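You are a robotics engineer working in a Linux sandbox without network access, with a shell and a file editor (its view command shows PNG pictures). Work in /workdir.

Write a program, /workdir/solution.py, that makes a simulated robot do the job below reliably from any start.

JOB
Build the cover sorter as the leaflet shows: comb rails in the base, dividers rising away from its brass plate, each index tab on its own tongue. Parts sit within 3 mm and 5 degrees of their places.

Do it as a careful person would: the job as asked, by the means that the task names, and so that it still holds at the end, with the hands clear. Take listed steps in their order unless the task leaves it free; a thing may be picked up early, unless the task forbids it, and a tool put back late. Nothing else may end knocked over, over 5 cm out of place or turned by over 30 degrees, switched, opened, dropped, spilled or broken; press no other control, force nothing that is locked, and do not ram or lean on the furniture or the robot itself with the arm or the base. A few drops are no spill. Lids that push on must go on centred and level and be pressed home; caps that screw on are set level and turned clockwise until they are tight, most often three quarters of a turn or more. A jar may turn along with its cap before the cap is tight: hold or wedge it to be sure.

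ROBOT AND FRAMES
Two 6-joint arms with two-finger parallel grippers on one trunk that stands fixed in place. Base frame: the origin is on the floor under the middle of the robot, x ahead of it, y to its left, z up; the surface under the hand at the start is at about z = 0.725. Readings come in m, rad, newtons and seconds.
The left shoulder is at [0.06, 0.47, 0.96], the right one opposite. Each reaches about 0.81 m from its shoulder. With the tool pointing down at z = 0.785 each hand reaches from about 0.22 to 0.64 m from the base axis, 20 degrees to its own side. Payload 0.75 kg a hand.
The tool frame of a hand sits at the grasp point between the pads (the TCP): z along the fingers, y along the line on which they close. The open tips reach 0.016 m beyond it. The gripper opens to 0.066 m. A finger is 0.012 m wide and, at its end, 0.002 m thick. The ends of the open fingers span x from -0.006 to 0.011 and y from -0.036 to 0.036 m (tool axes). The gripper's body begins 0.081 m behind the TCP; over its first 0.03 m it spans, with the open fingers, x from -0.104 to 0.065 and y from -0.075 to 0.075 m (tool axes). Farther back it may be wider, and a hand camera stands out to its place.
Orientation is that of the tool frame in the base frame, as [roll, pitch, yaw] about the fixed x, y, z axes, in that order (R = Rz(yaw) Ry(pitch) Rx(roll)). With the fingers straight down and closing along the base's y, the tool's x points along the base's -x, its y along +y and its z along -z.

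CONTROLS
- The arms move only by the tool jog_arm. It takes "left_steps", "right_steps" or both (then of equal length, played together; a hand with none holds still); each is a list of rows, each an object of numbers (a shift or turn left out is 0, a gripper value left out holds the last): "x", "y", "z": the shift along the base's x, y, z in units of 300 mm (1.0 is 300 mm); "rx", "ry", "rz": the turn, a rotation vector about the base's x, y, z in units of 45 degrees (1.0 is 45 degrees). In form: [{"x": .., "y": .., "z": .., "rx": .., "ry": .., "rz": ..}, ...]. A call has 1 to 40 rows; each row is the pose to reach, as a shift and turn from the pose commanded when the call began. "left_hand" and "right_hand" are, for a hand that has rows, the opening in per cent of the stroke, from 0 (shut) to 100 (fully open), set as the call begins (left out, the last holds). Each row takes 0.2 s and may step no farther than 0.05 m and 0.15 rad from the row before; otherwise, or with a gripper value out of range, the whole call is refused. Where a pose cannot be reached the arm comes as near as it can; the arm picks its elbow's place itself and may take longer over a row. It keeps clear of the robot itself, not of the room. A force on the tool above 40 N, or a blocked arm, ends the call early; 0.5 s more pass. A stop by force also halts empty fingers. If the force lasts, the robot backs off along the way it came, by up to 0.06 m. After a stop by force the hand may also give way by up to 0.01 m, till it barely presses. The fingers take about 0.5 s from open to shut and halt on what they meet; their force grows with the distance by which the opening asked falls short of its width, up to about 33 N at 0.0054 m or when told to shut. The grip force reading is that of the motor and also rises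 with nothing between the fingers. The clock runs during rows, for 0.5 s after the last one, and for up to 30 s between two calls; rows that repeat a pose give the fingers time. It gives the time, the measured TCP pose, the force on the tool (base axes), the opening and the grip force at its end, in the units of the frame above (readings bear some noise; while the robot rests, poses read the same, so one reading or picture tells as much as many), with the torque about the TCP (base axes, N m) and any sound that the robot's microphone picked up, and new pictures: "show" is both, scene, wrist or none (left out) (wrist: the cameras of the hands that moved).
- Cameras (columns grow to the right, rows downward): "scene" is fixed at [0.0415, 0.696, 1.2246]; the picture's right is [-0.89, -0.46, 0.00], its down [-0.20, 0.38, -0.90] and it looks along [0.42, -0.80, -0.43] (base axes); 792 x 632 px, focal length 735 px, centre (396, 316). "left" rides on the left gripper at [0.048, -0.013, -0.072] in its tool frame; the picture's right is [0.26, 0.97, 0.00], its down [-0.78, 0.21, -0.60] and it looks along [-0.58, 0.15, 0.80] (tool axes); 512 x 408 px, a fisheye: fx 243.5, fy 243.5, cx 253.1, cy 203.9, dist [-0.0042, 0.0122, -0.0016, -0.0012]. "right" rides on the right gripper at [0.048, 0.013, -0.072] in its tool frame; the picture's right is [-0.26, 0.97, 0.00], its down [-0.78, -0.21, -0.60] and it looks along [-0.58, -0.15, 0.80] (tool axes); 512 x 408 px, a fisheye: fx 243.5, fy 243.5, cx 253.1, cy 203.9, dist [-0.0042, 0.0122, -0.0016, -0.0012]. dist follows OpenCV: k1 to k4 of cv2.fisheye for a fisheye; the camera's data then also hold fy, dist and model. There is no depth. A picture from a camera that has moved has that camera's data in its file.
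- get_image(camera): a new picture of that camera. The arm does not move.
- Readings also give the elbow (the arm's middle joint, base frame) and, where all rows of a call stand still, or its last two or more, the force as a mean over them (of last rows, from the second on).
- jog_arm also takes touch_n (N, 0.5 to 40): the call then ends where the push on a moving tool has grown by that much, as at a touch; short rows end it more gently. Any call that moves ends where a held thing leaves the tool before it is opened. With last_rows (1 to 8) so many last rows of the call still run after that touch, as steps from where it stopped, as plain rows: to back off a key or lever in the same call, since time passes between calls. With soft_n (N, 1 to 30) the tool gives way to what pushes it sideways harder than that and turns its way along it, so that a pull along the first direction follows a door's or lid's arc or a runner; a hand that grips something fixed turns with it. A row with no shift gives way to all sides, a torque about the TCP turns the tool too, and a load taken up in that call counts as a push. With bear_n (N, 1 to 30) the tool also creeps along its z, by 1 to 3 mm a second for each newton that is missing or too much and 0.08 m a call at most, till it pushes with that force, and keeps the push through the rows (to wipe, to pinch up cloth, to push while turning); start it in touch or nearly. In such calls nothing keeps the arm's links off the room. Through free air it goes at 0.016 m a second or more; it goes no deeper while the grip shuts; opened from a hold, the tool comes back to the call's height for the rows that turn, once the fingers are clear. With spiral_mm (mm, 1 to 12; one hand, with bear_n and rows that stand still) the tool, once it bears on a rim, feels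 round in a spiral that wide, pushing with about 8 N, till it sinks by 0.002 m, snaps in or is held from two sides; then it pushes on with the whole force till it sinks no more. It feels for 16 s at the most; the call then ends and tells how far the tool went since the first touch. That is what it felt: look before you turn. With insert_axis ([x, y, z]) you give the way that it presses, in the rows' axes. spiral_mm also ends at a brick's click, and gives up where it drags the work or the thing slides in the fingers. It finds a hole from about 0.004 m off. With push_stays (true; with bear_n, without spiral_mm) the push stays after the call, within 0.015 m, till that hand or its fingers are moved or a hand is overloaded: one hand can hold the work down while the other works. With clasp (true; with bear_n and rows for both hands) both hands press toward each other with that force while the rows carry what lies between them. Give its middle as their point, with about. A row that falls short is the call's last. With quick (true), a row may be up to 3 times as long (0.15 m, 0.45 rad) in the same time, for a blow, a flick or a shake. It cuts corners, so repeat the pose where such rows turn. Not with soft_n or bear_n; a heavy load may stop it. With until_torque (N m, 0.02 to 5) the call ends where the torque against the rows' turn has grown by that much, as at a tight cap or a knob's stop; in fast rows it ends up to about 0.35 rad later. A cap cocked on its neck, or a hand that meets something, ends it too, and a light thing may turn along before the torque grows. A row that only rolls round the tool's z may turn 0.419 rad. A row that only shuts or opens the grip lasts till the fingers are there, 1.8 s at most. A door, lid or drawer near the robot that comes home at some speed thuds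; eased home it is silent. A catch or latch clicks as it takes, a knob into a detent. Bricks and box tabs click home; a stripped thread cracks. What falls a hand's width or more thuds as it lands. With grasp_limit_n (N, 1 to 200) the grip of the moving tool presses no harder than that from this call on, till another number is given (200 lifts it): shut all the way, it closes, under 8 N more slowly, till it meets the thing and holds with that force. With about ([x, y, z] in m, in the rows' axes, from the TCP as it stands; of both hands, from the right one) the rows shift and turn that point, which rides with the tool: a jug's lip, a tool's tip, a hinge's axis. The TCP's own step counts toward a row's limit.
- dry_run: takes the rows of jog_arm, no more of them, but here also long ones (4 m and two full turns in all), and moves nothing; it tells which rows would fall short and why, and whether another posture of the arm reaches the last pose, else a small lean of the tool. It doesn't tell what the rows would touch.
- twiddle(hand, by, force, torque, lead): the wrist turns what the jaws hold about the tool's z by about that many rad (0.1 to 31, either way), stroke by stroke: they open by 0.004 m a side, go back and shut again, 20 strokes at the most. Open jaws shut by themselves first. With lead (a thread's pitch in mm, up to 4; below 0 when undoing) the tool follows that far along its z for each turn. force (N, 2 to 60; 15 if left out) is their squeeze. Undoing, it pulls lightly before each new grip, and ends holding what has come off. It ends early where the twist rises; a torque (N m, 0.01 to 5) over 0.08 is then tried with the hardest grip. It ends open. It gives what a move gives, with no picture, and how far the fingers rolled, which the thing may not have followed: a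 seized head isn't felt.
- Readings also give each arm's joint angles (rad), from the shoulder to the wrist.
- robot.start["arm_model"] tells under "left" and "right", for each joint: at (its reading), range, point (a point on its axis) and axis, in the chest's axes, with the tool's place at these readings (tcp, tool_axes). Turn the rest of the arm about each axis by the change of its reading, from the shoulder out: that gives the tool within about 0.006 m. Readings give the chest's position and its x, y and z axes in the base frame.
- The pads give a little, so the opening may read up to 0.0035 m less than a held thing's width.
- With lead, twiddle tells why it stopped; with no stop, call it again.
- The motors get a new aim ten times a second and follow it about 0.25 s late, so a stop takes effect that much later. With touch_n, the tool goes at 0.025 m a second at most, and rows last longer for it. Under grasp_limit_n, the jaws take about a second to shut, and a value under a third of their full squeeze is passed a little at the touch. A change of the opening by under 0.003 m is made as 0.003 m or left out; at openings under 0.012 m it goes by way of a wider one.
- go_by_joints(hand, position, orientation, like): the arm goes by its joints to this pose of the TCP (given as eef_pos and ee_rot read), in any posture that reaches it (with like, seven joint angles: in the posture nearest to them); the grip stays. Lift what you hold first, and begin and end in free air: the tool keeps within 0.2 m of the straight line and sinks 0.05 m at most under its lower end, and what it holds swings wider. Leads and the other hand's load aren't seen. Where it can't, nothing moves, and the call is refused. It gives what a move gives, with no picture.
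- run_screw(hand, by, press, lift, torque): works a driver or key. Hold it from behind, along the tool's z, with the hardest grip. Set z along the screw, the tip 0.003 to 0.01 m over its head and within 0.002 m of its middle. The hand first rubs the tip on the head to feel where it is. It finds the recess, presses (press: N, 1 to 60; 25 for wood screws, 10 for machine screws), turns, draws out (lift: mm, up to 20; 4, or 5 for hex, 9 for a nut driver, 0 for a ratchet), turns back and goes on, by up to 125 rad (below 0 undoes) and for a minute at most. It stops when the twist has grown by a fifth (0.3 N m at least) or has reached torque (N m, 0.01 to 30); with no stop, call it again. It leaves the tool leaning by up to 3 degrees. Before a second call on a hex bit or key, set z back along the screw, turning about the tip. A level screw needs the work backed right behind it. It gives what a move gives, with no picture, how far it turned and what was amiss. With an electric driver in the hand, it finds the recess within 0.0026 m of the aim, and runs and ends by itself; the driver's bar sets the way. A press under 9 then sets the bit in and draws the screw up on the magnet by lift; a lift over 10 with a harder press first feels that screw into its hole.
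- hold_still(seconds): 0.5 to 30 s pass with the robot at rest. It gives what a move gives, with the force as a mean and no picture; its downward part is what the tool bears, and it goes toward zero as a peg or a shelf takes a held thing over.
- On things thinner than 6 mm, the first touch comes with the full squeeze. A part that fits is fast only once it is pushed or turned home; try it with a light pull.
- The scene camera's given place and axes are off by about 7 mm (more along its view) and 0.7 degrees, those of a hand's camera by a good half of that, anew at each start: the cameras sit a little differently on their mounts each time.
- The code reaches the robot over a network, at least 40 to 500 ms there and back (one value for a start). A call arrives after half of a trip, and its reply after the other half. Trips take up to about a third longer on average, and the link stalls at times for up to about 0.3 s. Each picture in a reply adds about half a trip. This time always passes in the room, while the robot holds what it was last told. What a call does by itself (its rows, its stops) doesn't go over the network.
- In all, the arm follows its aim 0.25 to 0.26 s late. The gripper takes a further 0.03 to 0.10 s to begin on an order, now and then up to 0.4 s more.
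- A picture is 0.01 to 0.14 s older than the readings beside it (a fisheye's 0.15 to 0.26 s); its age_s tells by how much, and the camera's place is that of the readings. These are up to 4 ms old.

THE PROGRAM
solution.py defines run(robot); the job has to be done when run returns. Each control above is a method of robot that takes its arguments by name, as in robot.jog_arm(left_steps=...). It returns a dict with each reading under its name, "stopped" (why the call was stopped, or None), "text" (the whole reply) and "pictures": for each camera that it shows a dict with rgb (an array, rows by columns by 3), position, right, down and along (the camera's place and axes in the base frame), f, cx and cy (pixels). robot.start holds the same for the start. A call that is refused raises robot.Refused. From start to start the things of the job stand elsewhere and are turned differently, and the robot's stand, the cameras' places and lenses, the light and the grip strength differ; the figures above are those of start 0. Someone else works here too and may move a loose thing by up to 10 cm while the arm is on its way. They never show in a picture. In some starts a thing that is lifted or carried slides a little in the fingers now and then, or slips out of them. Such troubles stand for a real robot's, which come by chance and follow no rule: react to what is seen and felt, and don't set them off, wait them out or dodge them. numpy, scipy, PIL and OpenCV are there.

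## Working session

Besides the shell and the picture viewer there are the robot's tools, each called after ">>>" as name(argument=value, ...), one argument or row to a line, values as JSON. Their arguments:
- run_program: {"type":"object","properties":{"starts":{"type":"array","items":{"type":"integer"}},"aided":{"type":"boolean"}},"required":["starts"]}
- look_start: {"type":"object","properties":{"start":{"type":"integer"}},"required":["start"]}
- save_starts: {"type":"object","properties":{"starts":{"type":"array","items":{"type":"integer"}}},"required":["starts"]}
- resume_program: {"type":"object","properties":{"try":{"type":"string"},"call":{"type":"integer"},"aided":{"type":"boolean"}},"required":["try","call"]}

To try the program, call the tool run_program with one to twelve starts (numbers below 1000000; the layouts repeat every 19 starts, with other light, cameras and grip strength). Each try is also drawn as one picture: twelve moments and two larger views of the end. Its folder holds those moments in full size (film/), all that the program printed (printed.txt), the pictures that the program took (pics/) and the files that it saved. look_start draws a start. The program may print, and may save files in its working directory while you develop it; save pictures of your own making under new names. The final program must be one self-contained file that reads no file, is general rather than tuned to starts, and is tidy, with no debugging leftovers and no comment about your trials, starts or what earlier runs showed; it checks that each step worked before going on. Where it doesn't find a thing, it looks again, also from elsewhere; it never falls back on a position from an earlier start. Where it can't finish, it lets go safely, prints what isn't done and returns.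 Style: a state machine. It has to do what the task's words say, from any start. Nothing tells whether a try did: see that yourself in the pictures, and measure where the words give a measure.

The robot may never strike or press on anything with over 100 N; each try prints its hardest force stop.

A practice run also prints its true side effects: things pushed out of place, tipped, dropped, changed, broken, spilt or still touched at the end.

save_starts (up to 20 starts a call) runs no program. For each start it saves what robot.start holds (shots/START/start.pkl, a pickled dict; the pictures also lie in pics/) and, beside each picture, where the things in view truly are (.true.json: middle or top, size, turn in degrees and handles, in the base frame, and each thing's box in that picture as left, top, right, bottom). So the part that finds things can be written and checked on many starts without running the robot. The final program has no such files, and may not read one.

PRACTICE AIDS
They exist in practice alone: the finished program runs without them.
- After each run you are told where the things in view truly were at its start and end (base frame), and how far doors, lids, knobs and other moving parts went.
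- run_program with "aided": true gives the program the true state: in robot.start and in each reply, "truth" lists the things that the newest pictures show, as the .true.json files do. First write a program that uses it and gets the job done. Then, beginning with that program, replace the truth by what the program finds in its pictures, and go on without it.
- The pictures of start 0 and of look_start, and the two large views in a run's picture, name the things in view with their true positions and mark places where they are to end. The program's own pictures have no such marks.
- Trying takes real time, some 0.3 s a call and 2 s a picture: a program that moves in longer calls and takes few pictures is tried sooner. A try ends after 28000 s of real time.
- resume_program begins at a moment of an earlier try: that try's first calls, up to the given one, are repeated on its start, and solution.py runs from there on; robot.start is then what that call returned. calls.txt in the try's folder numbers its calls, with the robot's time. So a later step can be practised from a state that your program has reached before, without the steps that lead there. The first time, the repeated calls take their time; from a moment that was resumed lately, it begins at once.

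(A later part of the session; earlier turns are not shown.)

```bash
cd /workdir; cat src/f_finding.py src/g_planning.py
```

```text
# --------------------------------------------------------------------------------------
# Finding things: templates are slid and turned over a grid that covers the table
# --------------------------------------------------------------------------------------
CELL = 0.003
GRID = np.dstack(np.meshgrid(np.arange(0.12, 0.84, CELL), np.arange(-0.57, 0.63, CELL), indexing="ij"))


def grid_at(height):
    return np.dstack([GRID, np.full(GRID.shape[:2], TABLE_Z + height)])


def grid_lookup(values, points):
    cells = np.rint((points[..., :2] - GRID[0, 0]) / CELL).astype(int)
    return values[np.clip(cells[..., 0], 0, len(GRID) - 1), np.clip(cells[..., 1], 0, GRID.shape[1] - 1)]


class Template:
    """Points on the top edges of a thing that stands on the table, and groups of points of known colour."""

    def __init__(self, placed_shapes, spacing, probes, blur):
        edges = []
        for shape, local in placed_shapes:
            on_top = (shape.normals_a[:, 2] > 0.9) & (shape.strides >= spacing)
            on_top &= shape.points[:, 2] > shape.bounds[1, 2] - 0.011
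            edges.append(np.c_[transform(local, shape.points[on_top]), shape.directions[on_top] @ local[:3, :3].T])
        edges = np.concatenate(edges)
        self.edges = [(edge[:3], np.arctan2(edge[4], edge[3])) for edge in edges]
        self.probes, self.blur = probes, blur
        self.room = 0.8 * placed_shapes[0][0].bounds[1, :2].min()


class Overview:
    """Some pictures, laid over the grid at any height; where known things stand, nothing else is sought."""

    UNSEEN = 0.3

    def __init__(self, pictures, known=()):
        self.pictures, self.known = pictures, known
        self.room = np.min([np.ones(GRID.shape[:2])] + [
            body.shape.distance(transform(inverse(body.pose()), grid_at(0.015)), 0.1) for body in known], axis=0)
        self.maps = {}

    def _blend(self, height, fits):
        """The mean over the pictures, the sharper ones counting more, of some measures of the cells' pixels."""
        points, total, weight = grid_at(height), 0.01 * self.UNSEEN, np.full(GRID.shape[:2], 0.01)
        for picture in self.pictures:
            pixels, seen = picture.view(points, self.known)
            along_x, along_y = np.gradient(pixels, axis=(0, 1))
            sharpness = np.abs(along_x[..., 0] * along_y[..., 1] - along_x[..., 1] * along_y[..., 0])
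            seen &= sharpness > 0.8
            values = fits(picture, pixels[seen], along_x[seen], along_y[seen])
            layers = np.zeros((len(values), *seen.shape), np.float32)
            layers[:, seen] = values * sharpness[seen]
            total, weight = total + layers, weight + seen * sharpness
        return (total / weight).astype(np.float32)

    def colour_map(self, height, colour):
        key = (round(height, 3), colour)
        if key not in self.maps:
            self.maps[key] = self._blend(key[0], lambda picture, pixels, *_: [picture.likeness(colour, pixels)])[0]
        return self.maps[key]

    def edge_map(self, height, angle, blur):
        """How well each cell fits an edge that runs at about this angle."""
        def fits(picture, pixels, along_x, along_y):
            tangents = [np.cos(turn) * along_x + np.sin(turn) * along_y for turn in np.arange(8) * np.pi / 8]
            return [np.exp(-0.5 * (picture.edge_distance(pixels, tangent[:, ::-1] * (-1, 1)) / blur) ** 2) for tangent in tangents]

        key = (round(height, 3), blur)
        if key not in self.maps:
            self.maps[key] = self._blend(key[0], fits)
        return self.maps[key][int(np.rint(angle * 8 / np.pi)) % 8]

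    def match(self, template, yaws, count):
        """The best few places of a template, each with its score from 0 to 1."""
        rows, columns = GRID.shape[:2]
        scores = np.zeros((len(yaws), rows, columns), np.float32)
        for score, yaw in zip(scores, yaws):
            turn = rotation(EZ * yaw)
            edges = [(point, self.edge_map(point[2], angle + yaw, template.blur)) for point, angle in template.edges]
            colours = [[(point, self.colour_map(point[2], colour)) for point in points] for colour, points in template.probes.items()]
            score += self.room > template.room
            for group in [edges] + colours:
                total = np.zeros_like(score)
                for point, values in group:
                    i, j = np.rint((turn @ point)[:2] / CELL).astype(int)
                    total[max(0, -i):rows - max(0, i), max(0, -j):columns - max(0, j)] += \
                        values[max(0, i):rows - max(0, -i), max(0, j):columns - max(0, -j)]
                score *= total / len(group)
        found = []
        for _ in range(count):
            k, i, j = np.unravel_index(scores.argmax(), scores.shape)
            found.append((scores[k, i, j] ** (1 / (1 + len(template.probes))), upright(*GRID[i, j], TABLE_Z, yaws[k])))
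            scores[np.abs(wrap(yaws - yaws[k])) < 0.5, max(0, i - 4):i + 5, max(0, j - 4):j + 5] = 0
        return found


def piece_template(placed_shapes, colour):
    """A board, with the plates of a colour that stand in it."""
    (board, _), *plates = placed_shapes
    tops = [transform(local, (x, 0, shape.boxes[0, 1, 2])) for shape, local in plates for x in (np.arange(6) - 2.5) * SLOT_PITCH]
    bare = [(x, y, 1) * board.bounds[1] for x in (-0.7, 0, 0.7) for y in (-0.8, 0, 0.8)]
    return Template(placed_shapes, 0.016, {colour: tops or bare}, 3.0)


def tab_template(colour, lying):
    length, width, height = np.take(TAB_SIZE, (0, 2, 1) if lying else (0, 1, 2))
    top = [(x, 0, height) for x in (-0.012, -0.006, 0, 0.006, 0.012)]
    around = [(0.03 * np.cos(angle), 0.022 * np.sin(angle), 0) for angle in np.arange(8) * np.pi / 4]
    return Template([(block_shape((length, width, height)), np.eye(4))], 0.004, {colour: top, "table": around}, 1.5)


class Tabletop:
    """What pictures tell of the table apart from the kit: its front edge, free room and clutter.

    Clutter is taken to be the taller the broader it is. White is sunlit table, unless it adjoins broad clutter.
    """

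    def __init__(self, pictures, solids):
        points = grid_at(0.0)
        seen, green, white, plain = np.zeros((4, *GRID.shape[:2]))
        for picture in pictures:
            pixels, in_view = picture.view(points, solids)
            in_view &= np.linalg.norm(points - picture.eye[:3, 3], axis=2) < 0.62
            colours = picture.lookup(picture.smooth, pixels)
            bleached = (colours.min(axis=2) > GLARE - 35) & (colours[..., 1] < colours[..., ::2].max(axis=2) + 4)
            seen += in_view
            green += in_view & ~bleached & (picture.likeness("table", pixels) > 0.3)
            white += in_view & bleached
            plain += in_view & (picture.lookup(picture.edge_distances().min(axis=0), pixels) > 2.5)
        green, bare, plain, seen = green > 0.4 * seen, green + white > 0.4 * seen, plain > 0.4 * seen, seen > 0
        self.edge = GRID[np.argmax(green.sum(axis=1) > 0.3 * green.sum(axis=1).max()), 0, 0]
        under_kit = np.any([body.shape.distance(transform(inverse(body.pose()), points), 0.02) < 0.02
                            for body in solids], axis=0)
        on_table = GRID[..., 0] > self.edge + 0.01
        clutter, rough, other = (cv2.morphologyEx((seen & on_table & ~under_kit & ~kind).astype(np.uint8), cv2.MORPH_OPEN, square(4))
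                                 for kind in (bare, plain, green))
        broad = cv2.morphologyEx(cv2.morphologyEx(clutter, cv2.MORPH_CLOSE, square(15)), cv2.MORPH_OPEN, square(12))
        clutter |= other & cv2.dilate(broad, square(41))
        inside = CELL * cv2.distanceTransform(cv2.morphologyEx(clutter, cv2.MORPH_CLOSE, square(9)), cv2.DIST_L2, 3)
        heights = cv2.dilate(np.where(inside > 0, np.minimum(0.02 + 2 * inside, 0.28), 0), square(5))
        behind_tall_things = np.maximum.accumulate(heights * (heights > 0.14), axis=0)
        self.heights = TABLE_Z + np.maximum(heights, behind_tall_things)
        free = on_table & (seen | under_kit) & (clutter | rough == 0)
        self.room = CELL * cv2.distanceTransform(free.astype(np.uint8), cv2.DIST_L2, 3)


# --------------------------------------------------------------------------------------
# Finding a part that has fallen: many poses are tried on what the known things leave unexplained
# --------------------------------------------------------------------------------------
LEVELS = TABLE_Z + np.array((0, BASE_SIZE[2], RAIL_RACK_SIZE[2], DIVIDER_RACK_SIZE[2]))


class Remainder:
    """A picture without the edges of the known things, with how far off those things are."""

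    def __init__(self, picture, known, colour):
        self.picture, self.usable = copy(picture), picture.usable
        pixels = np.dstack(np.meshgrid(np.arange(picture.width), np.arange(picture.height)))
        rays, explained = picture.rays(pixels.reshape(-1, 2)), np.zeros_like(picture.usable)
        self.colour, self.depth = picture.likeness(colour, pixels), np.full(explained.shape, np.inf)
        for body in known:
            eye = inverse(body.pose()) @ picture.eye
            self.depth = np.minimum(self.depth, body.shape.depth(eye[:3, 3], rays @ eye[:3, :3].T).reshape(explained.shape))
            on_edges, seen = picture.view(transform(body.pose(), body.shape.points), known)
            explained[tuple(np.rint(on_edges[seen]).astype(int).T[::-1])] = 1
        self.picture.leave_out(cv2.dilate(explained, square(3)))

    def _view(self, seen_from, points, *normals):
        """For each pose, the pixels of a shape's points, and how squarely their faces are seen."""
        placed = transform_by_each(seen_from, points)
        pixels, distances = self.picture.project(placed), np.linalg.norm(placed, axis=2)
        facing = np.max([-(placed * (normal @ np.swapaxes(seen_from[:, :3, :3], 1, 2))).sum(axis=2) for normal in normals], axis=0)
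        in_front = (distances < self.picture.lookup(self.depth, pixels) + 0.004) & (self.picture.lookup(self.usable, pixels) > 0)
        return pixels, in_front * np.maximum(facing, 0) / distances

    def support(self, shape, poses, blur):
        """How much of a shape's edges and colour the picture bears out at each pose, less what it does not."""
        seen_from, some = inverse(self.picture.eye) @ poses, shape.strides >= np.ptp(shape.points[:, 0]) / 14
        pixels, seen = self._view(seen_from, shape.points[some], shape.normals_a[some], shape.normals_b[some])
        further = self.picture.project(transform_by_each(seen_from, shape.points[some] + 0.001 * shape.directions[some]))
        fit = np.exp(-0.5 * (self.picture.edge_distance(pixels, (further - pixels)[..., ::-1] * (-1, 1)) / blur) ** 2)
        edges = ((fit - 0.4) * (seen > 0) * self.picture.lookup(self.picture.usable, pixels)).mean(axis=1)
        points, normals = shape.face_points()
        areas = np.abs(normals) @ (1 / np.ptp(shape.bounds, axis=0))
        pixels, seen = self._view(seen_from, points, normals)
        return edges + 0.5 * ((self.picture.lookup(self.colour, pixels) - 0.4) * seen) @ areas / areas.sum()


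def tumbled(shape, pivot, point, shifts, yaws, rolls, levels):
    """Poses of a shape that is rolled about its length and turned, with a pivot near a point, and rests on a level."""
    poses = np.tile(np.eye(4), (len(yaws), 1, 1))
    poses[:, :3, :3] = axis_rotation(2, yaws) @ axis_rotation(0, rolls)
    poses[:, :3, 3] = point + (axis_rotation(2, yaws) @ shifts[..., None])[..., 0] - poses[:, :3, :3] @ pivot
    poses[:, 2, 3] += levels - transform_by_each(poses, shape.corners())[..., 2].min(axis=1)
    return poses


def resting_pose(shape, place):
    """The pose at which a shape rests squarely on a level, if it is very near one."""
    middle, (rolls, levels) = shape.bounds.mean(axis=0), np.transpose(list(product(np.arange(4) * np.pi / 2, LEVELS)))
    poses = tumbled(shape, middle, transform(place, middle), np.zeros(3), np.full(len(rolls), yaw_of(place)), rolls, levels)
    offs = np.abs(transform_by_each(poses, shape.corners()) - transform(place, shape.corners())).max(axis=(1, 2))
    return poses[offs.argmin()] if offs.min() < 0.005 else None


def likeliest_poses(shape, poses, remainders, known, random):
    """From many guesses, the few poses that fit best, clear of the table and the known things."""
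    middle, sizes = shape.bounds.mean(axis=0), np.ptp(shape.bounds, axis=0)
    levers = np.r_[np.ones(3), np.sqrt(sizes @ sizes - sizes ** 2) / 2]
    outline = shape.points[shape.strides >= sizes[0] / 14]
    for blur in 7 * 0.8 ** np.arange(10):
        scores = np.mean([remainder.support(shape, poses, blur) for remainder in remainders], axis=0)
        placed = transform_by_each(poses, outline)
        gaps = np.min([placed[..., 2] - TABLE_Z] + [body.shape.distance(transform(inverse(body.pose()), placed), 0.002)
                                                    for body in known], axis=0)
        poses = poses[np.argsort(-scores + 0.5 * (gaps < -0.001).mean(axis=1))]
        reach, best = transform_by_each(poses[:600], shape.corners()), []
        for k in range(len(reach)):
            if len(best) < 80 and (np.abs(reach[best] - reach[k]).max(axis=(1, 2)) > 0.0012 * blur).all():
                best.append(k)
        poses = poses[best]
        steps = random.standard_normal((len(poses) * 20, 6)) * 0.0006 * blur / levers
        poses = np.r_[poses, np.repeat(poses, 20, axis=0) @ pose(middle) @ np.array([nudge(step) for step in steps]) @ pose(-middle)]
    return poses[:3]


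# --------------------------------------------------------------------------------------
# Planning: grips, places, and ways through free air
# --------------------------------------------------------------------------------------
PAD = np.array((0.0035, 0, 0.006))
TAKING_GAP, LEAVING_GAP, NARROW_GAP = 0.014, 0.008, 0.0045
STAND_OFF, HOVER = 0.05, 0.022
LIP_DEPTH = 0.0055
AMPLE = 0.02
EASY, REGRIP, AWKWARD = 3.0, 1.5, 8.0
TRUNK_FRONT = 0.13
EITHER_WAY = (np.eye(4), upright(0, 0, 0, np.pi))
ALONG, ACROSS = (0, np.pi), (-np.pi / 2, np.pi / 2)


class Grip:
    """A tool pose in a part's frame, with the width between the pads, a cost, and the gap to leave on the way in.

    A skewed grip is taken with the tool turned about the upright; the part swivels as the jaws shut.
    """

    def __init__(self, tool, width, cost, gap=TAKING_GAP, skew=0.0):
        self.tool, self.width, self.cost, self.gap = tool, width, cost, gap
        self.take = upright(0, 0, 0, skew) @ tool
        self.taking, self.leaving = width + gap, width + min(gap, LEAVING_GAP)


def gather(grips, *names):
    return [np.array([getattr(grip, name) for grip in grips]) for name in names]


def shun(grip, grips):
    """A grip that has led to trouble, and those much like it, cost more from now on."""
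    for other in grips:
        other.cost += np.allclose(other.take[:3, 3], grip.take[:3, 3], atol=0.01) and turn_between(other.take, grip.take) < 0.2


def pads_at(point, heading, lean):
    return tool_pose(point, heading, np.radians(lean)) @ pose(-PAD)


def tips_at(point, heading, lean, direction):
    """A tool whose fingertips reach in a direction as far as a point, with their foremost corner there."""
    tool = pads_at((0, 0, 0), heading, lean)
    corners = transform(tool, FINGER_PIECES[0][[0, 2]])
    reach = corners @ direction
    return pose(point - corners[reach > reach.max() - 1e-4].mean(axis=0)) @ tool


def plate_grips(top, thickness):
    return [Grip(pads_at((x, 0, top - 0.009), heading, lean), thickness, (x / 0.05) ** 2 + ((lean - 20) / 40) ** 2)
            for x, heading, lean in product((np.arange(6) - 2.5) * SLOT_PITCH, ALONG, range(-45, 46, 5))]


def tab_grips():
    """By its faces or by its ends, and as it lies when it has toppled."""
    point, leans = (0, 0, TAB_SIZE[2] - 0.009), range(-55, 56, 5)
    square_on = [Grip(pads_at(point, heading, lean), width, cost + (lean / 35) ** 2)
                 for headings, width, cost in ((ALONG, TAB_SIZE[1], 0), (ACROSS, TAB_SIZE[0], 0.3))
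                 for heading, lean in product(headings, leans)]
    skewed = [Grip(pads_at(point, heading, lean), TAB_SIZE[1], 1 + (lean / 35) ** 2 + (skew / 0.35) ** 2, 2 * TAKING_GAP, skew)
              for heading, lean, skew in product(ALONG, leans, (-0.25, 0.25, -0.5, 0.5)) if abs(lean) >= 30]
    return square_on + skewed + lying_grips(0, 0.012, TAB_SIZE[0], TAB_SIZE[1], 135, TAKING_GAP) + flat_grips(TAB_SIZE, [0])


def lying(size):
    """The pose at which a part lies on a face, with its middle over the origin."""
    return pose(EZ * size[1] / 2, rotation(EX * np.pi / 2)) @ pose(-EZ * size[2] / 2)


def flat_grips(size, middles):
    """A part that lies on a face is pinched by its top and its foot, which serves only to lay it elsewhere."""
    return [Grip(face @ inverse(lying(size)) @ tips_at((x, 0, size[1] / 5), heading, lean, -EZ), size[2], AWKWARD + (lean / 35) ** 2)
            for face, x, heading, lean in product(EITHER_WAY, middles, ALONG, range(-40, 41, 10))]


def lying_grips(middle, height, width, thickness, steepest, gap):
    """A part that lies on a face is pinched across, with the tool leaning so that it can stand the part up."""
    return [Grip(tips_at((middle, side * 0.3 * thickness, height), heading, side * np.sign(heading) * lean, side * EY), width, AWKWARD, gap)
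            for side, heading, lean in product((-1, 1), ACROSS, range(45, steepest + 1, 5))]


def lip_grips():
    """The base is pinched by the lip between a groove and its side."""
    inner, outer = GROOVE_X + GROOVE_WIDTH / 2, BASE_SIZE[0] / 2
    return [Grip(tips_at((side * (inner + outer) / 2, y, BASE_SIZE[2] - LIP_DEPTH), heading, lean, -EZ), outer - inner,
                 (lean / 25) ** 2 + (y / 0.08) ** 2, NARROW_GAP)
            for side, y, heading, lean in product((-1, 1), np.linspace(-0.08, 0.08, 9), ACROSS, range(-40, 41, 10))]


class Place:
    """Where a part may rest. It first engages 'depth' above that, and is lined up by two supports if given."""

    def __init__(self, parent, local, depth=0.0, supports=(), either_way=True, toll=0.0):
        self.parent, self.local, self.depth, self.supports, self.toll = parent, local, depth, supports, toll
        self.turns = EITHER_WAY if either_way else EITHER_WAY[:1]

    def targets(self, rest=0.0):
        return [(self, turn, rest + self.toll) for turn in self.turns]

    def nominal(self):
        return self.local if self.parent is None else self.parent.pose() @ self.local

    def pose(self):
        if not self.supports:
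            return self.nominal()
        left, right = (transform(body.pose(), point) for body, point in self.supports)
        return upright(*(left + right)[:2] / 2, self.nominal()[2, 3], np.arctan2(*(right - left)[1::-1]))


class Move:
    """One hand takes a part with a grip and brings it to a place, maybe half turned."""

    def __init__(self, cost, hand, grip, place, turn):
        self.cost, self.hand, self.grip, self.place, self.turn = cost, hand, grip, place, turn

    def goal(self):
        return self.place.pose() @ self.turn


NO_MOVE = Move(np.inf, None, None, None, None)


def shortfall(margin, ample):
    """A cost that grows as a margin shrinks, and is infinite without one."""
    return np.where(margin < 0, np.inf, np.clip(1 - margin / ample, 0, 1) ** 2)


class Planner:
    def __init__(self, world):
        self.world = world
        self.tabletop = None

    def obstacles(self, without=()):
        return [(body.shape, body.pose()) for body in self.world.solids() if body not in without]

    def clearance(self, tools, points, obstacles):
        """For each tool pose, the least room to spare round points that ride on the tool."""
        placed, room = transform_by_each(tools, points[:, :3]), points[:, 3]
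        floor = TABLE_Z if self.tabletop is None else grid_lookup(self.tabletop.heights, placed)
        spare = np.minimum(placed[..., 2] - floor, placed[..., 0] - TRUNK_FRONT + room) - room
        within = AMPLE + room.max()
        low, high = placed.min(axis=(0, 1)) - within, placed.max(axis=(0, 1)) + within
        for shape, place in obstacles:
            reach = np.linalg.norm(np.abs(shape.bounds).max(axis=0))
            if (place[:3, 3] > low - reach).all() and (place[:3, 3] < high + reach).all():
                spare = np.minimum(spare, shape.distance(transform(inverse(place), placed), within) - room)
        return np.minimum(spare.min(axis=1), AMPLE)

    def tool_costs(self, hand, tools, openings, rise, obstacles):
        """What each tool pose costs, with the open hand's way in and out and the lift."""
        stages = np.array([tools, tools @ pose(-EZ * STAND_OFF / 2), tools @ pose(-EZ * STAND_OFF), pose(EZ * rise) @ tools])
        joints = hand.joints_for(stages)
        leeway = hand.arm.leeway(joints).min(axis=0)
        costs = shortfall(leeway, 0.25) + 3 * shortfall(leeway, 0.06)
        costs[np.ptp(joints, axis=0).max(axis=1) > 0.9] = np.inf
        for opening in np.unique(openings):
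            chosen = np.isfinite(costs) & (openings == opening)
            if chosen.any():
                spare = self.clearance(stages[:, chosen].reshape(-1, 4, 4), hand_points(opening), obstacles)
                costs[chosen] += 2 * shortfall(spare.reshape(len(stages), -1).min(axis=0) + 0.001, 0.008)
        return costs

    def taking_costs(self, grips, place, rise, obstacles):
        costs, takes, openings = gather(grips, "cost", "take", "taking")
        return {hand: costs + self.tool_costs(hand, place @ takes, openings, rise, obstacles) for hand in self.world.hands.values()}

    def best_move(self, grips, taking, targets, obstacles):
        """The cheapest move to one of the targets, each a place, a turn and what is left to pay from there."""
        best, (tools, openings) = NO_MOVE, gather(grips, "tool", "leaving")
        for (place, turn, rest), (hand, costs) in product(targets, taking.items()):
            total = rest + costs
            open_to = total < best.cost
            if open_to.any():
                total[open_to] += self.tool_costs(hand, place.pose() @ turn @ tools[open_to], openings[open_to],
                                                  place.depth + HOVER, obstacles)
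                if total.min() < best.cost:
                    best = Move(total.min(), hand, grips[total.argmin()], place, turn)
        return best

    def cost_from(self, grips, place, turn, targets, obstacles):
        """What it costs to leave a part in a place, grip it anew, and take it on to one of the targets."""
        taking = self.taking_costs(grips, place.pose() @ turn, place.depth + HOVER, obstacles)
        return REGRIP + place.toll + self.best_move(grips, taking, targets, obstacles).cost

    def next_move(self, part, places, seats, spots):
        """The move that takes a part to one of the places, or to a seat or spot where it can be gripped anew."""
        grips, obstacles = part.grips, self.obstacles([part.body])
        taking = self.taking_costs(grips, part.body.pose(), part.place.depth + HOVER, obstacles)
        targets = [target for place in places for target in place.targets()]
        best = self.best_move(grips, taking, targets, obstacles)
        if best.cost > EASY:
            targets += [(seat, turn, self.cost_from(grips, seat, turn, targets, obstacles))
                        for seat, turn in product(seats, EITHER_WAY) if seat.toll + EASY < best.cost]
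            best = self.best_move(grips, taking, targets, obstacles)
        for spot in spots:
            if best.cost < EASY + REGRIP:
                break
            move = self.best_move(grips, taking, spot.targets(), obstacles)
            if move.cost + REGRIP < best.cost:
                move.cost += self.cost_from(grips, spot, move.turn, targets, obstacles)
                best = min(best, move, key=lambda option: option.cost)
        return best

    def spots(self, obstacles, count=5):
        """Places on the bare table, in easy reach of the left hand and well apart from everything."""
        points = grid_at(0.015)[::5, ::5].reshape(-1, 3)
        room = grid_lookup(self.tabletop.room, points) + 0.015
        for shape, place in obstacles:
            tall = max(0.0, place[2, 3] + shape.bounds[1, 2] - TABLE_Z - 0.06)
            flat = transform(inverse(place), points) * (1, 1, 0) + EZ * shape.bounds[1, 2] / 2
            room = np.minimum(room, shape.distance(flat, 0.2) - tall)
        merit = np.minimum(room, 0.07) - 0.15 * np.linalg.norm(points[:, :2] - (0.42, 0.33), axis=1)
        merit[room < 0.035] = -np.inf
        spots = []
        while np.isfinite(merit.max()) and len(spots) < 4 * count:
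            point = points[merit.argmax()]
            spots += [Place(None, upright(*point[:2], TABLE_Z, yaw)) for yaw in np.arange(4) * np.pi / 4]
            merit[np.linalg.norm(points - point, axis=1) < 0.06] = -np.inf
        return spots

    def viewpoint(self, hands, point, direction, distance=0.22):
        """A hand and a pose from which its camera sees a point, as nearly as may be from a direction."""
        count, random, obstacles = 1500, self.world.random, self.obstacles()
        away = direction / np.linalg.norm(direction) + 0.45 * random.standard_normal((count, 3))
        away[:, 2] = np.abs(away[:, 2])
        away /= np.linalg.norm(away, axis=1, keepdims=True)
        apart = distance * random.uniform(0.85, 1.5, count)
        across = np.cross(away, random.standard_normal((count, 3)))
        across /= np.linalg.norm(across, axis=1, keepdims=True)
        tools = np.tile(np.eye(4), (count, 1, 1))
        tools[:, :3, :3] = np.stack([np.cross(across, -away), across, -away], axis=2) @ axis_rotation(1, 0.17)
        wish = np.arccos(np.clip(away @ direction / np.linalg.norm(direction), -1, 1)) + 0.5 * apart / distance
        best = (np.inf, None, None)
        for hand in hands:
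            tools[:, :3, 3] = point + apart[:, None] * away - tools[:, :3, :3] @ hand.camera.local[:3, 3]
            joints = hand.joints_for(tools)
            costs = wish + 0.3 * shortfall(hand.arm.leeway(joints), 0.25) + 0.03 * np.abs(joints - hand.arm.joints).max(axis=1)
            chosen = np.argsort(costs)[:150]
            costs = costs[chosen] + shortfall(self.clearance(tools[chosen], hand_points(FULL_OPENING), obstacles) - 0.015, 0.005)
            for shape, place in obstacles:
                into = inverse(place)
                costs += 2 * shape.hides(transform(into, point), transform(into, point + apart[chosen, None] * away[chosen]))
            if costs.min() < best[0]:
                best = (costs.min(), hand, tools[chosen[costs.argmin()]].copy())
        return best[1:]

    def route(self, hand, goal, points, obstacles):
        """Joint vectors that lead to a goal, raised on the way as far as it takes, and the room along them."""
        start, best = hand.arm.joints, (-np.inf, None)
        ends = self.clearance(hand.poses_at(np.array([start, goal])), points, obstacles)
        for rises in sorted(product((0, 0.05, 0.1, 0.16, 0.23), repeat=2), key=sum):
            corners = [start] + [hand.arm.raised(joints, rise) for joints, rise in zip((start, goal), rises) if rise] + [goal]
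            samples = np.concatenate([np.linspace(a, b, 2 + int(np.abs((b - a) / JOINT_STEPS).max() * 2))
                                      for a, b in zip(corners, corners[1:])])
            tools = hand.poses_at(samples)
            to_ends = np.linalg.norm(tools[:, None, :3, 3] - tools[[0, -1], :3, 3], axis=2)
            wanted = np.minimum(AMPLE, (ends + 0.25 * to_ends).min(axis=1))
            lack = np.minimum(self.clearance(tools, points, obstacles) - wanted, room_to_stand(hand.arm.forward(samples))).min()
            best = max(best, (lack - 0.01 * sum(rises), corners[1:]), key=lambda option: option[0])
            if lack > -0.002:
                break
        return best[1], best[0]
```

```bash
cd /workdir; cat src/h_kit.py src/i_station.py
```

```text
# --------------------------------------------------------------------------------------
# The kit in the world: its parts, where they are, and where they belong
# --------------------------------------------------------------------------------------
SHIFT_ALLOWED, TURN_ALLOWED = 0.003, np.radians(5)
IN_RACK = (0.001, 0.001, 0.0003, 0.008, 0.001, 0.004)


class Part:
    """A part enters its place with two feet, 'span' apart; 'play' is how loosely it then sits."""

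    def __init__(self, body, colour, grips=(), home=None, span=0.0, play=None):
        self.body, self.colour, self.grips, self.home, self.span, self.play = body, colour, grips, home, span, play
        self.is_tab = colour in TAB_COLOURS
        self.place = self.slot = self.lost_at = None


class Kit:
    def __init__(self, world):
        self.world = world
        self.base = self._body("base", base_shape())
        self.racks = (self._body("rail rack", block_shape(RAIL_RACK_SIZE)), self._body("divider rack", block_shape(DIVIDER_RACK_SIZE)))
        self.board = Part(self.base, "walnut")
        self.rails = [self._rail(side) for side in (-1, 1)]
        self.dividers = [self._divider(rank) for rank in range(7)]
        self.tabs = [self._tab(rank) for rank in range(1, 7)]
        for k, rail in enumerate(self.rails):
            self._pack(rail, self.racks[0], (k - 0.5) * RAIL_RACK_PITCH)
        for k, rank in enumerate(RACK_ORDER):
            self._pack(self.dividers[rank], self.racks[1], (k - 3) * DIVIDER_RACK_PITCH)

    def _pack(self, part, rack, across):
        part.slot = Place(rack, pose((0, across, RACK_FLOOR)), rack.shape.bounds[1, 2] - RACK_FLOOR, toll=EASY)
        self.rest(part, part.slot, IN_RACK)

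    def _body(self, name, shape):
        return self.world.add(name, shape, np.eye(4), None, np.full(6, 0.001))

    def _rail(self, side):
        (length, thickness, top), end_tooth = RAIL_SIZE, RAIL_SIZE[0] / 2 - 3 * SLOT_PITCH - SLOT_WIDTH / 2
        grips = plate_grips(top, thickness) + flat_grips(RAIL_SIZE, (np.arange(4) - 1.5) * SLOT_PITCH)
        for end in (-1, 1):
            grips += lying_grips(end * (length - end_tooth) / 2, top - 0.006, end_tooth, thickness, 65, NARROW_GAP)
        home = Place(self.base, upright(side * GROOVE_X, 0, BASE_SIZE[2] - GROOVE_DEPTH, np.pi / 2), GROOVE_DEPTH)
        return Part(self._body("comb rail", rail_shape()), "cherry", grips, home, length, (0.0004, 0.0004, 0.0002, 0.015, 0.001, 0.003))

    def _divider(self, rank):
        along, top, tongue = (rank - 3) * SLOT_PITCH, DIVIDER_HEIGHTS[rank], TONGUE_X[rank]
        grips = plate_grips(top, DIVIDER_THICKNESS)
        if tongue is not None:
            grips += lying_grips(tongue, top + 0.8 * TONGUE_HEIGHT, TONGUE_WIDTH, DIVIDER_THICKNESS, 55, TAKING_GAP)
        slots = [(rail.body, (along, 0, RAIL_SIZE[2] - SLOT_DEPTH)) for rail in self.rails]
        home = Place(self.base, pose((0, along, BASE_SIZE[2])), 2 * SLOT_DEPTH, slots, either_way=tongue is None)
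        return Part(self._body(f"divider {rank + 1}", divider_shape(rank)), "plywood", grips, home, 2 * GROOVE_X,
                    (0.0008, 0.0008, 0.0003, 0.015, 0.001, 0.004))

    def _tab(self, rank):
        colour, grips = TAB_COLOURS[rank], tab_grips()
        home = Place(self.dividers[rank].body, pose((TONGUE_X[rank], 0, DIVIDER_HEIGHTS[rank])), TONGUE_HEIGHT)
        return Part(self._body(f"{colour} tab", block_shape(TAB_SIZE, TAB_RADIUS)), colour, grips, home, 0.0, (0.0004, 0.0004, 0.0003, 0.02, 0.01, 0.03))

    def in_order(self):
        """The leaflet's order: rails, dividers from the back, the three back tabs, the three front tabs.

        The rail farther from the left arm goes first, so that the other groove is free to hand it over in.
        """
        rails = sorted(self.rails, key=lambda rail: rail.home.pose()[1, 3])
        return rails + self.dividers[::-1] + self.tabs[3:] + self.tabs[:3]

    def to_do(self):
        return [part for part in self.in_order() if not self.sits(part)]

    def plates_in(self, board):
        return [part for part in self.rails + self.dividers if part.body.parent is board]

    def loose_tabs(self):
        return [tab for tab in self.tabs if tab.lost_at is None and tab.body.parent in (None, self.base)]

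    def rest(self, part, place, spreads, turn=EITHER_WAY[0]):
        """A part stands in a place; only a divider that waits there may be told from its half turn."""
        part.place, part.body.present = place, True
        self.world.put(part.body, place.local @ turn if part in self.dividers[1:] else place.local, place.parent, spreads)

    def lose(self, part):
        self.world.attach(part.body, None)
        part.place, part.lost_at, part.body.present = None, part.body.pose(), False

    def regain(self, part):
        """A part that was found stands in a seat, or else lies loose."""
        part.place, part.lost_at = Place(None, part.body.pose(), 0.0 if part.is_tab else part.home.depth), None
        for seat, turn in product([part.home] + self.free_seats(part), EITHER_WAY):
            off = inverse(seat.pose() @ turn) @ part.body.pose()
            leeway = (0.03 if seat.parent in self.racks else 0.003, 0.003, 0.003)
            if (np.abs(off[:3, 3]) < leeway).all() and turn_between(off, np.eye(4)) < 2 * TURN_ALLOWED:
                part.place = seat
                self.world.attach(part.body, seat.parent)
                if part not in self.dividers[1:]:
                    self.world.turn_frame(part.body, turn)
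                return
        place = resting_pose(part.body.shape, part.body.pose())
        if place is not None:
            self.world.put(part.body, place, None, in_own_axes(place, on_table(0.001, 0.02)))

    def sits(self, part):
        """Whether a part, as last seen, is at home."""
        if part.place is not part.home:
            return False
        middle = pose(part.body.shape.bounds.mean(axis=0))
        offs = [inverse(part.home.local @ turn @ middle) @ part.body.local @ middle for turn in part.home.turns]
        return any(np.linalg.norm(off[:3, 3]) < SHIFT_ALLOWED and turn_between(off, np.eye(4)) < TURN_ALLOWED for off in offs)

    def template(self, board):
        """What a rack or the base looks like from above, with the plates that are in it."""
        plates = self.plates_in(board)
        colour = plates[-1].colour if plates else self.board.colour
        return piece_template([(board.shape, np.eye(4))] + [(part.body.shape, part.body.local) for part in plates
                                                            if part.colour == colour], colour)

    def free_seats(self, part):
        """The empty seats and rack slots of a part's fellows, in which it can wait to be gripped anew."""
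        fellows = next(group for group in (self.rails, self.dividers, self.tabs) if part in group)
        seats = [fellow.home for fellow in fellows if fellow.home.parent.rides_on(self.base)]
        seats += [fellow.slot for fellow in fellows if fellow.slot and fellow.slot.parent.present]
        taken = [fellow.place for fellow in fellows] + [part.home]
        return [seat for seat in seats if seat not in taken]

    def beds(self, part, spots):
        """Where a part can be laid on its face: a tab at some spots, a rail on the base between the grooves."""
        if part in self.rails:
            return [Place(None, self.base.pose() @ upright(x, 0, BASE_SIZE[2], yaw) @ lying(RAIL_SIZE))
                    for x, yaw in product((0, -0.04, 0.04), ACROSS)]
        return [Place(None, spot.local @ turn @ lying(TAB_SIZE)) for spot, turn in product(spots, EITHER_WAY)]

    def apart_from_sorter(self, planner):
        return planner.obstacles([body for body in self.world.solids() if body.rides_on(self.base)])

    def built(self, base):
        """The shapes of the base with its rails and dividers, were it to stand at this pose."""
        return [(self.base.shape, base)] + [(part.body.shape, base @ part.home.local) for part in self.rails + self.dividers]


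# --------------------------------------------------------------------------------------
# Siting: the base is slid to where the arms reach all its seats
# --------------------------------------------------------------------------------------
def free_sites(kit, planner):
    """The poses to which the base can slide straight, tabs aside, and the room round it there."""
    here, outline = kit.base.pose(), kit.base.shape.points[kit.base.shape.strides >= 0.008]
    outline = outline[(outline[:, 2] > BASE_SIZE[2] - 0.001) & (np.abs(outline[:, :2]).max(axis=1) > 0.104)]
    sites = np.array([upright(here[0, 3] + 0.015 * ahead, here[1, 3] + 0.012 * aside, TABLE_Z, yaw_of(here) + 0.1 * turn)
                      for ahead, aside, turn in product(range(-16, 9), range(-6, 7), range(-2, 3))])
    front = transform_by_each(sites, outline)[..., 0].min(axis=1)
    sites = sites[front > min(planner.tabletop.edge, transform(here, outline)[:, 0].min() - 0.001)]
    obstacles = planner.obstacles([kit.base] + [part.body for part in kit.tabs + kit.plates_in(kit.base)])
    points = np.c_[outline, np.zeros(len(outline))]
    least = min(0.008, planner.clearance(here[None], points, obstacles)[0] - 0.001)
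    for share in (0.25, 0.5, 0.75, 1.0):
        room = planner.clearance(here + share * (sites - here), points, obstacles)
        sites, room = sites[room > least], room[room > least]
    return sites, room


def choose_site(kit, planner, reluctance):
    """The site at which what is left to do is easiest, if that outweighs the reluctance to slide."""
    def easiest(hand, part, home, start=None):
        """For each site, the cost of the best grip for a seat, and if given for a start as well."""
        total, tools = gather([grip for grip in part.grips if grip.cost < AWKWARD], "cost", "tool")
        for held in [(sites @ home)[:, None] @ tools] + ([] if start is None else [start @ tools]):
            total = total + shortfall(hand.arm.leeway(hand.arm.solve(held), held) - 0.04, 0.25)
        return total.min(axis=1)

    (sites, room), to_do, here = free_sites(kit, planner), kit.to_do(), kit.base.pose()
    left, right = planner.world.hands["left"], planner.world.hands["right"]
    costs = shortfall(room, AMPLE)
    for part in (part for part in kit.dividers if part in to_do):
        from_rack = [easiest(right, part, part.home.local @ turn, part.body.pose()) for turn in part.home.turns]
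        costs += 0.5 * np.minimum(12, np.min(from_rack, axis=0))
    rail_homes = [rail.home.local for rail in kit.rails if rail in to_do]
    tab_homes = [divider.home.local @ tab.home.local for divider, tab in zip(kit.dividers[1:], kit.tabs) if tab in to_do]
    for part, homes in ((kit.rails[0], rail_homes), (kit.tabs[0], tab_homes[:1] + tab_homes[1:][-1:])):
        if homes:
            by_left, by_right = ([easiest(hand, part, home) for home in homes] for hand in (left, right))
            handed_over = REGRIP + np.min(by_left, axis=0) + np.sum(by_right, axis=0)
            costs += np.minimum(50, np.min(by_left, axis=0) + np.minimum(np.max(by_left, axis=0), handed_over))
    slide = np.linalg.norm(sites[:, :2, 3] - here[:2, 3], axis=1) + 0.2 * np.linalg.norm(sites[:, :2, 0] - here[:2, 0], axis=1)
    best = np.argmin(costs + 3 * slide + reluctance * (slide > 0.001))
    return sites[best] if slide[best] > 0.001 else here


def slide_toward(kit, planner, site):
    """The move that slides the base to a site or part of the way, by a lip or else by a low plate."""
    here, grips = kit.base.pose(), lip_grips()
    for part in kit.plates_in(kit.base)[:3]:
        grips += [Grip(part.body.local @ grip.tool, grip.width, grip.cost + 40 * grip.tool[2, 3]) for grip in part.grips if grip.cost < 2.2]
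    (tools, openings), obstacles = gather(grips, "tool", "leaving"), kit.apart_from_sorter(planner)
    best, steps = NO_MOVE, between(here, site, 0.015, 0.05)
    for hand, costs in planner.taking_costs(grips, here, 0.0, planner.obstacles([kit.base])).items():
        for number, place in enumerate(steps, 1):
            open_to, total = np.isfinite(costs), costs + 12 * (1 - number / len(steps))
            if open_to.any():
                total[open_to] += planner.tool_costs(hand, place @ tools[open_to], openings[open_to], 0.0, obstacles)
                costs[np.isinf(total)] = np.inf
            if total.min() < best.cost:
                best = Move(total.min(), hand, grips[total.argmin()], Place(None, place), np.eye(4))
    return best


def tab_in_the_way(kit, planner, tab, site):
    """Whether a tab stands where the base will slide, or would be hard to take beside the built sorter."""
    outline = transform(tab.body.pose(), tab.body.shape.points)
    if any(kit.base.shape.distance(transform(inverse(step), outline), 0.02).min() < 0.015
           for step in between(kit.base.pose(), site, 0.01, 0.05)):
        return True
    now = planner.obstacles([tab.body])
    later = planner.obstacles([tab.body, kit.base] + [part.body for part in kit.plates_in(kit.base)]) + kit.built(site)
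    before, after = (min(costs.min() for costs in planner.taking_costs(tab.grips, tab.body.pose(), HOVER, obstacles).values())
                     for obstacles in (now, later))
    return after > before + 0.5


def move_aside(kit, planner, tab, site):
    """The move that takes a tab to a spot clear of the base's way and of the built sorter."""
    now = planner.obstacles([tab.body])
    way = [(kit.base.shape, step) for step in between(kit.base.pose(), site, 0.03, 0.1)]
    bare = len(kit.plates_in(kit.base)) <= len(kit.rails)
    on_base = [Place(kit.base, upright(0, 0, BASE_SIZE[2], yaw)) for yaw in np.arange(4) * np.pi / 4 if bare]
    return planner.next_move(tab, planner.spots(now + way + kit.built(site), 2), on_base, [])


# --------------------------------------------------------------------------------------
# The robot: its hands move, look, take and let go, and the world keeps up with them
# --------------------------------------------------------------------------------------
PARKED = {"left": tool_pose((0.29, 0.38, 1.03), np.pi), "right": tool_pose((0.33, -0.39, 1.05), np.pi)}
FINGER_SPREAD = (0.0002, 0.0002, 0.0002, 0.001, 0.001, 0.001)
# How a held part may move, in the tool's axes: between two looks, as the jaws shut, and when it slides.
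SLIP_SPREAD = (0.0005, 0, 0.0005, 0, 0.005, 0)
GRASP_SPREAD = (0.0007, 0.003, 0.0003, 0.03, 0.005, 0.02)
IN_HAND = (0.003, 0.0002, 0.004, 0.002, 0.04, 0.002)
IN_SEAT = (0.002, 0.001, 0.002, 0.02, 0.015, 0.005)
LEANING = (0.0005, 0.0003, 0.0005, 0.02, 0.002, 0.002)
NUDGED = on_table(0.002, 0.015)
SEEING_RANGE = 0.5
# From this opening on, the camera looks along between the fingers, and they hide nothing of what they hold.
WIDE_OPEN = 0.02


class Trouble(Exception):
    """A step did not work out; maybe a body was lost from sight."""

    def __init__(self, text, lost=None):
        super().__init__(text)
        self.lost = lost


class Shot:
    """A camera's picture; a hand's comes with the readings at which it was taken."""

    def __init__(self, camera, data):
        self.camera, self.hand, self.picture = camera, camera.parent, Picture(data)
        self.joints = self.hand and self.hand.arm.joints
        self.report = {}

    def placed(self):
        """The picture, with its camera where it is now thought to have been."""
        self.picture.eye = self.hand.poses_at(self.joints) @ self.camera.local if self.hand else self.camera.local
        return self.picture


class Station:
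    def __init__(self, robot):
        self.robot = robot
        self.world = World({name: Arm(name, robot.start) for name in PARKED})
        self.planner = Planner(self.world)
        self.hands = list(self.world.hands.values())
        self.reply = robot.start
        for hand in self.hands:
            mount = inverse(hand.arm.forward(hand.joints)) @ Picture(robot.start["pictures"][hand.name]).given_pose
            hand.camera = self.world.add("camera", None, mount, hand, MOUNT_SPREAD)
            hand.fingers = self.world.add("fingers", None, np.eye(4), hand, FINGER_SPREAD)
            hand.drive = Drive(robot, hand.arm, self.listen)
        self.scene = self.world.add("camera", None, Picture(robot.start["pictures"]["scene"]).given_pose, None, TRIPOD_SPREAD)

    def listen(self, reply):
        self.reply = reply
        for hand in self.hands:
            hand.arm.read(reply)
        self.world.take_readings()

    def held_by(self, hand):
        return [body for body in self.world.solids() if body.parent is hand]

    def follow(self, hand, path, **options):
        if not hand.drive.in_step:
            hand.drive.get_in_step()
        reply = hand.drive.follow(path, **options)
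        if self.held_by(hand) and hand.arm.opening < 0.002:
            body = self.held_by(hand)[0]
            raise Trouble(f"the {body.name} has slipped out of the fingers", body)
        if not hand.drive.in_step:
            raise Trouble(f"the {hand.name} arm was stopped ({reply['stopped'] or 'out of reach'})")

    def guide(self, hand, tool, step=0.008, **options):
        """Move the tool along a straight line."""
        self.follow(hand, hand.joints_for(np.array(between(hand.pose(), tool, step, 0.05))), **options)

    def outline(self, hand, opening=0.0):
        """Points on a hand and on what it holds, in the tool's frame, each with the room that it needs."""
        held = [transform(body.local, body.shape.points[body.shape.strides >= 0.004]) for body in self.held_by(hand)]
        return np.concatenate([hand_points(max(hand.arm.opening, opening))] + [np.c_[points, np.full(len(points), 0.002)] for points in held])

    def travel(self, hand, tool, **options):
        """Move the tool, and what it holds, over everything that is in the way."""
        corners, room = self.planner.route(hand, hand.joints_for(tool), self.outline(hand, options.get("opening") or 0.0),
                                           self.planner.obstacles(self.held_by(hand)))
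        if room < -AMPLE:
            raise Trouble(f"the {hand.name} hand has no free way")
        path = [hand.arm.joints]
        for corner in corners:
            start = path[-1]
            shares = np.linspace(0, 1, 3 + int(1.3 * np.abs((corner - start) / JOINT_STEPS).max()))[1:]
            path += [start + (corner - start) * share * share * (3 - 2 * share) for share in shares]
        self.follow(hand, path[1:], **options)

    def descend_on(self, board, hand, tool, **options):
        """Travel to a pose among what stands on a board, after a look from above it: the board may have been moved."""
        top = max((body.corners()[:, 2].max() for body in self.world.solids() if body.rides_on(board)), default=TABLE_Z)
        rise = top - transform(tool, self.outline(hand)[:, :3])[:, 2].min()
        if rise > 0:
            self.travel(hand, hand.poses_at(hand.arm.raised(hand.joints_for(tool), rise + 0.01)), **options)
            self.look(hand)
        self.travel(hand, tool, **options)

    def park(self, hand):
        if np.linalg.norm(hand.pose()[:3, 3] - PARKED[hand.name][:3, 3]) > 0.04:
            self.travel(hand, PARKED[hand.name])

    def make_way_for(self, hand):
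        for other in self.hands:
            if other is not hand:
                self.park(other)

    def _take(self, name, camera):
        data = (self.reply.get("pictures") or {}).get(name)
        return Shot(camera, data or self.robot.get_image(camera=name)["pictures"][name])

    def shoot(self, hand, show="wrist"):
        """Take a picture at rest; the empty fingers in it tell how the camera sits."""
        if not hand.drive.in_step:
            hand.drive.get_in_step()
        hand.drive.send([hand.drive.aim()], hold=0, show=show)
        shot = self._take(hand.name, hand.camera)
        if not self.held_by(hand):
            hand.fingers.shape = finger_shape(hand.arm.opening)
            self.world.observe([(shot.picture, hand.camera)], [hand.fingers])
        unhidden = [body for body in self.held_by(hand) if hand.arm.opening > WIDE_OPEN]
        shot.picture.blot([transform(inverse(hand.camera.local), piece) for piece in finger_pieces(hand.arm.opening)],
                          [transform(inverse(hand.camera.pose()), body.corners()) for body in unhidden])
        return shot

    def shoot_scene(self):
        shot = self._take("scene", self.scene)
        shot.picture.blot([transform(inverse(self.scene.local), piece) for hand in self.hands for piece in hand.pieces()])
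        self.world.loosen(self.scene, np.full(6, 1e-4))
        return shot

    @contextmanager
    def back_at(self, shot):
        """For a while, the world's arm stands as it did for a shot."""
        arm = (shot.hand or self.hands[0]).arm
        now, arm.joints = arm.joints, shot.joints if shot.hand else arm.joints
        self.world.take_readings()
        yield
        arm.joints = now
        self.world.take_readings()

    def study(self, shots, bodies, doubts=None, least=0.5):
        """Learn where some bodies are from a shot, new or old, and maybe the scene camera's of that moment."""
        with self.back_at(shots[0]):
            return self.world.observe([(shot.picture, shot.camera) for shot in shots], bodies, doubts, least)

    def nearby(self, shot):
        eye = shot.placed().eye[:3, 3]
        return [body for body in self.world.solids() if np.linalg.norm(body.pose()[:3, 3] - eye) < SEEING_RANGE]

    def look(self, hand, needed=None, doubts=None):
        """Learn from new pictures. What is needed or in doubt is also sought a little way off; the first has to be seen.

        A laden board that is in plain view has to fit, too.
        """
        shot, needed = self.shoot(hand, "both"), needed or {}
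        for body in self.held_by(hand):
            self.world.loosen(body, in_own_axes(body.local, SLIP_SPREAD))
        shot.report = self.study([shot, self.shoot_scene()], self.nearby(shot), {**(doubts or {}), **needed})
        boards = [body.root() for body in self.world.solids() if body.root() is not body]
        for body in sorted(shot.report, key=lambda body: body.slots.start):
            share, count = shot.report[body]
            if body in needed and share < (0.3 if body.parent is hand else 0.5) or body in boards and count >= 100 and share < 0.4:
                raise Trouble(f"the {body.name} is not where it should be", body)
        return shot
```

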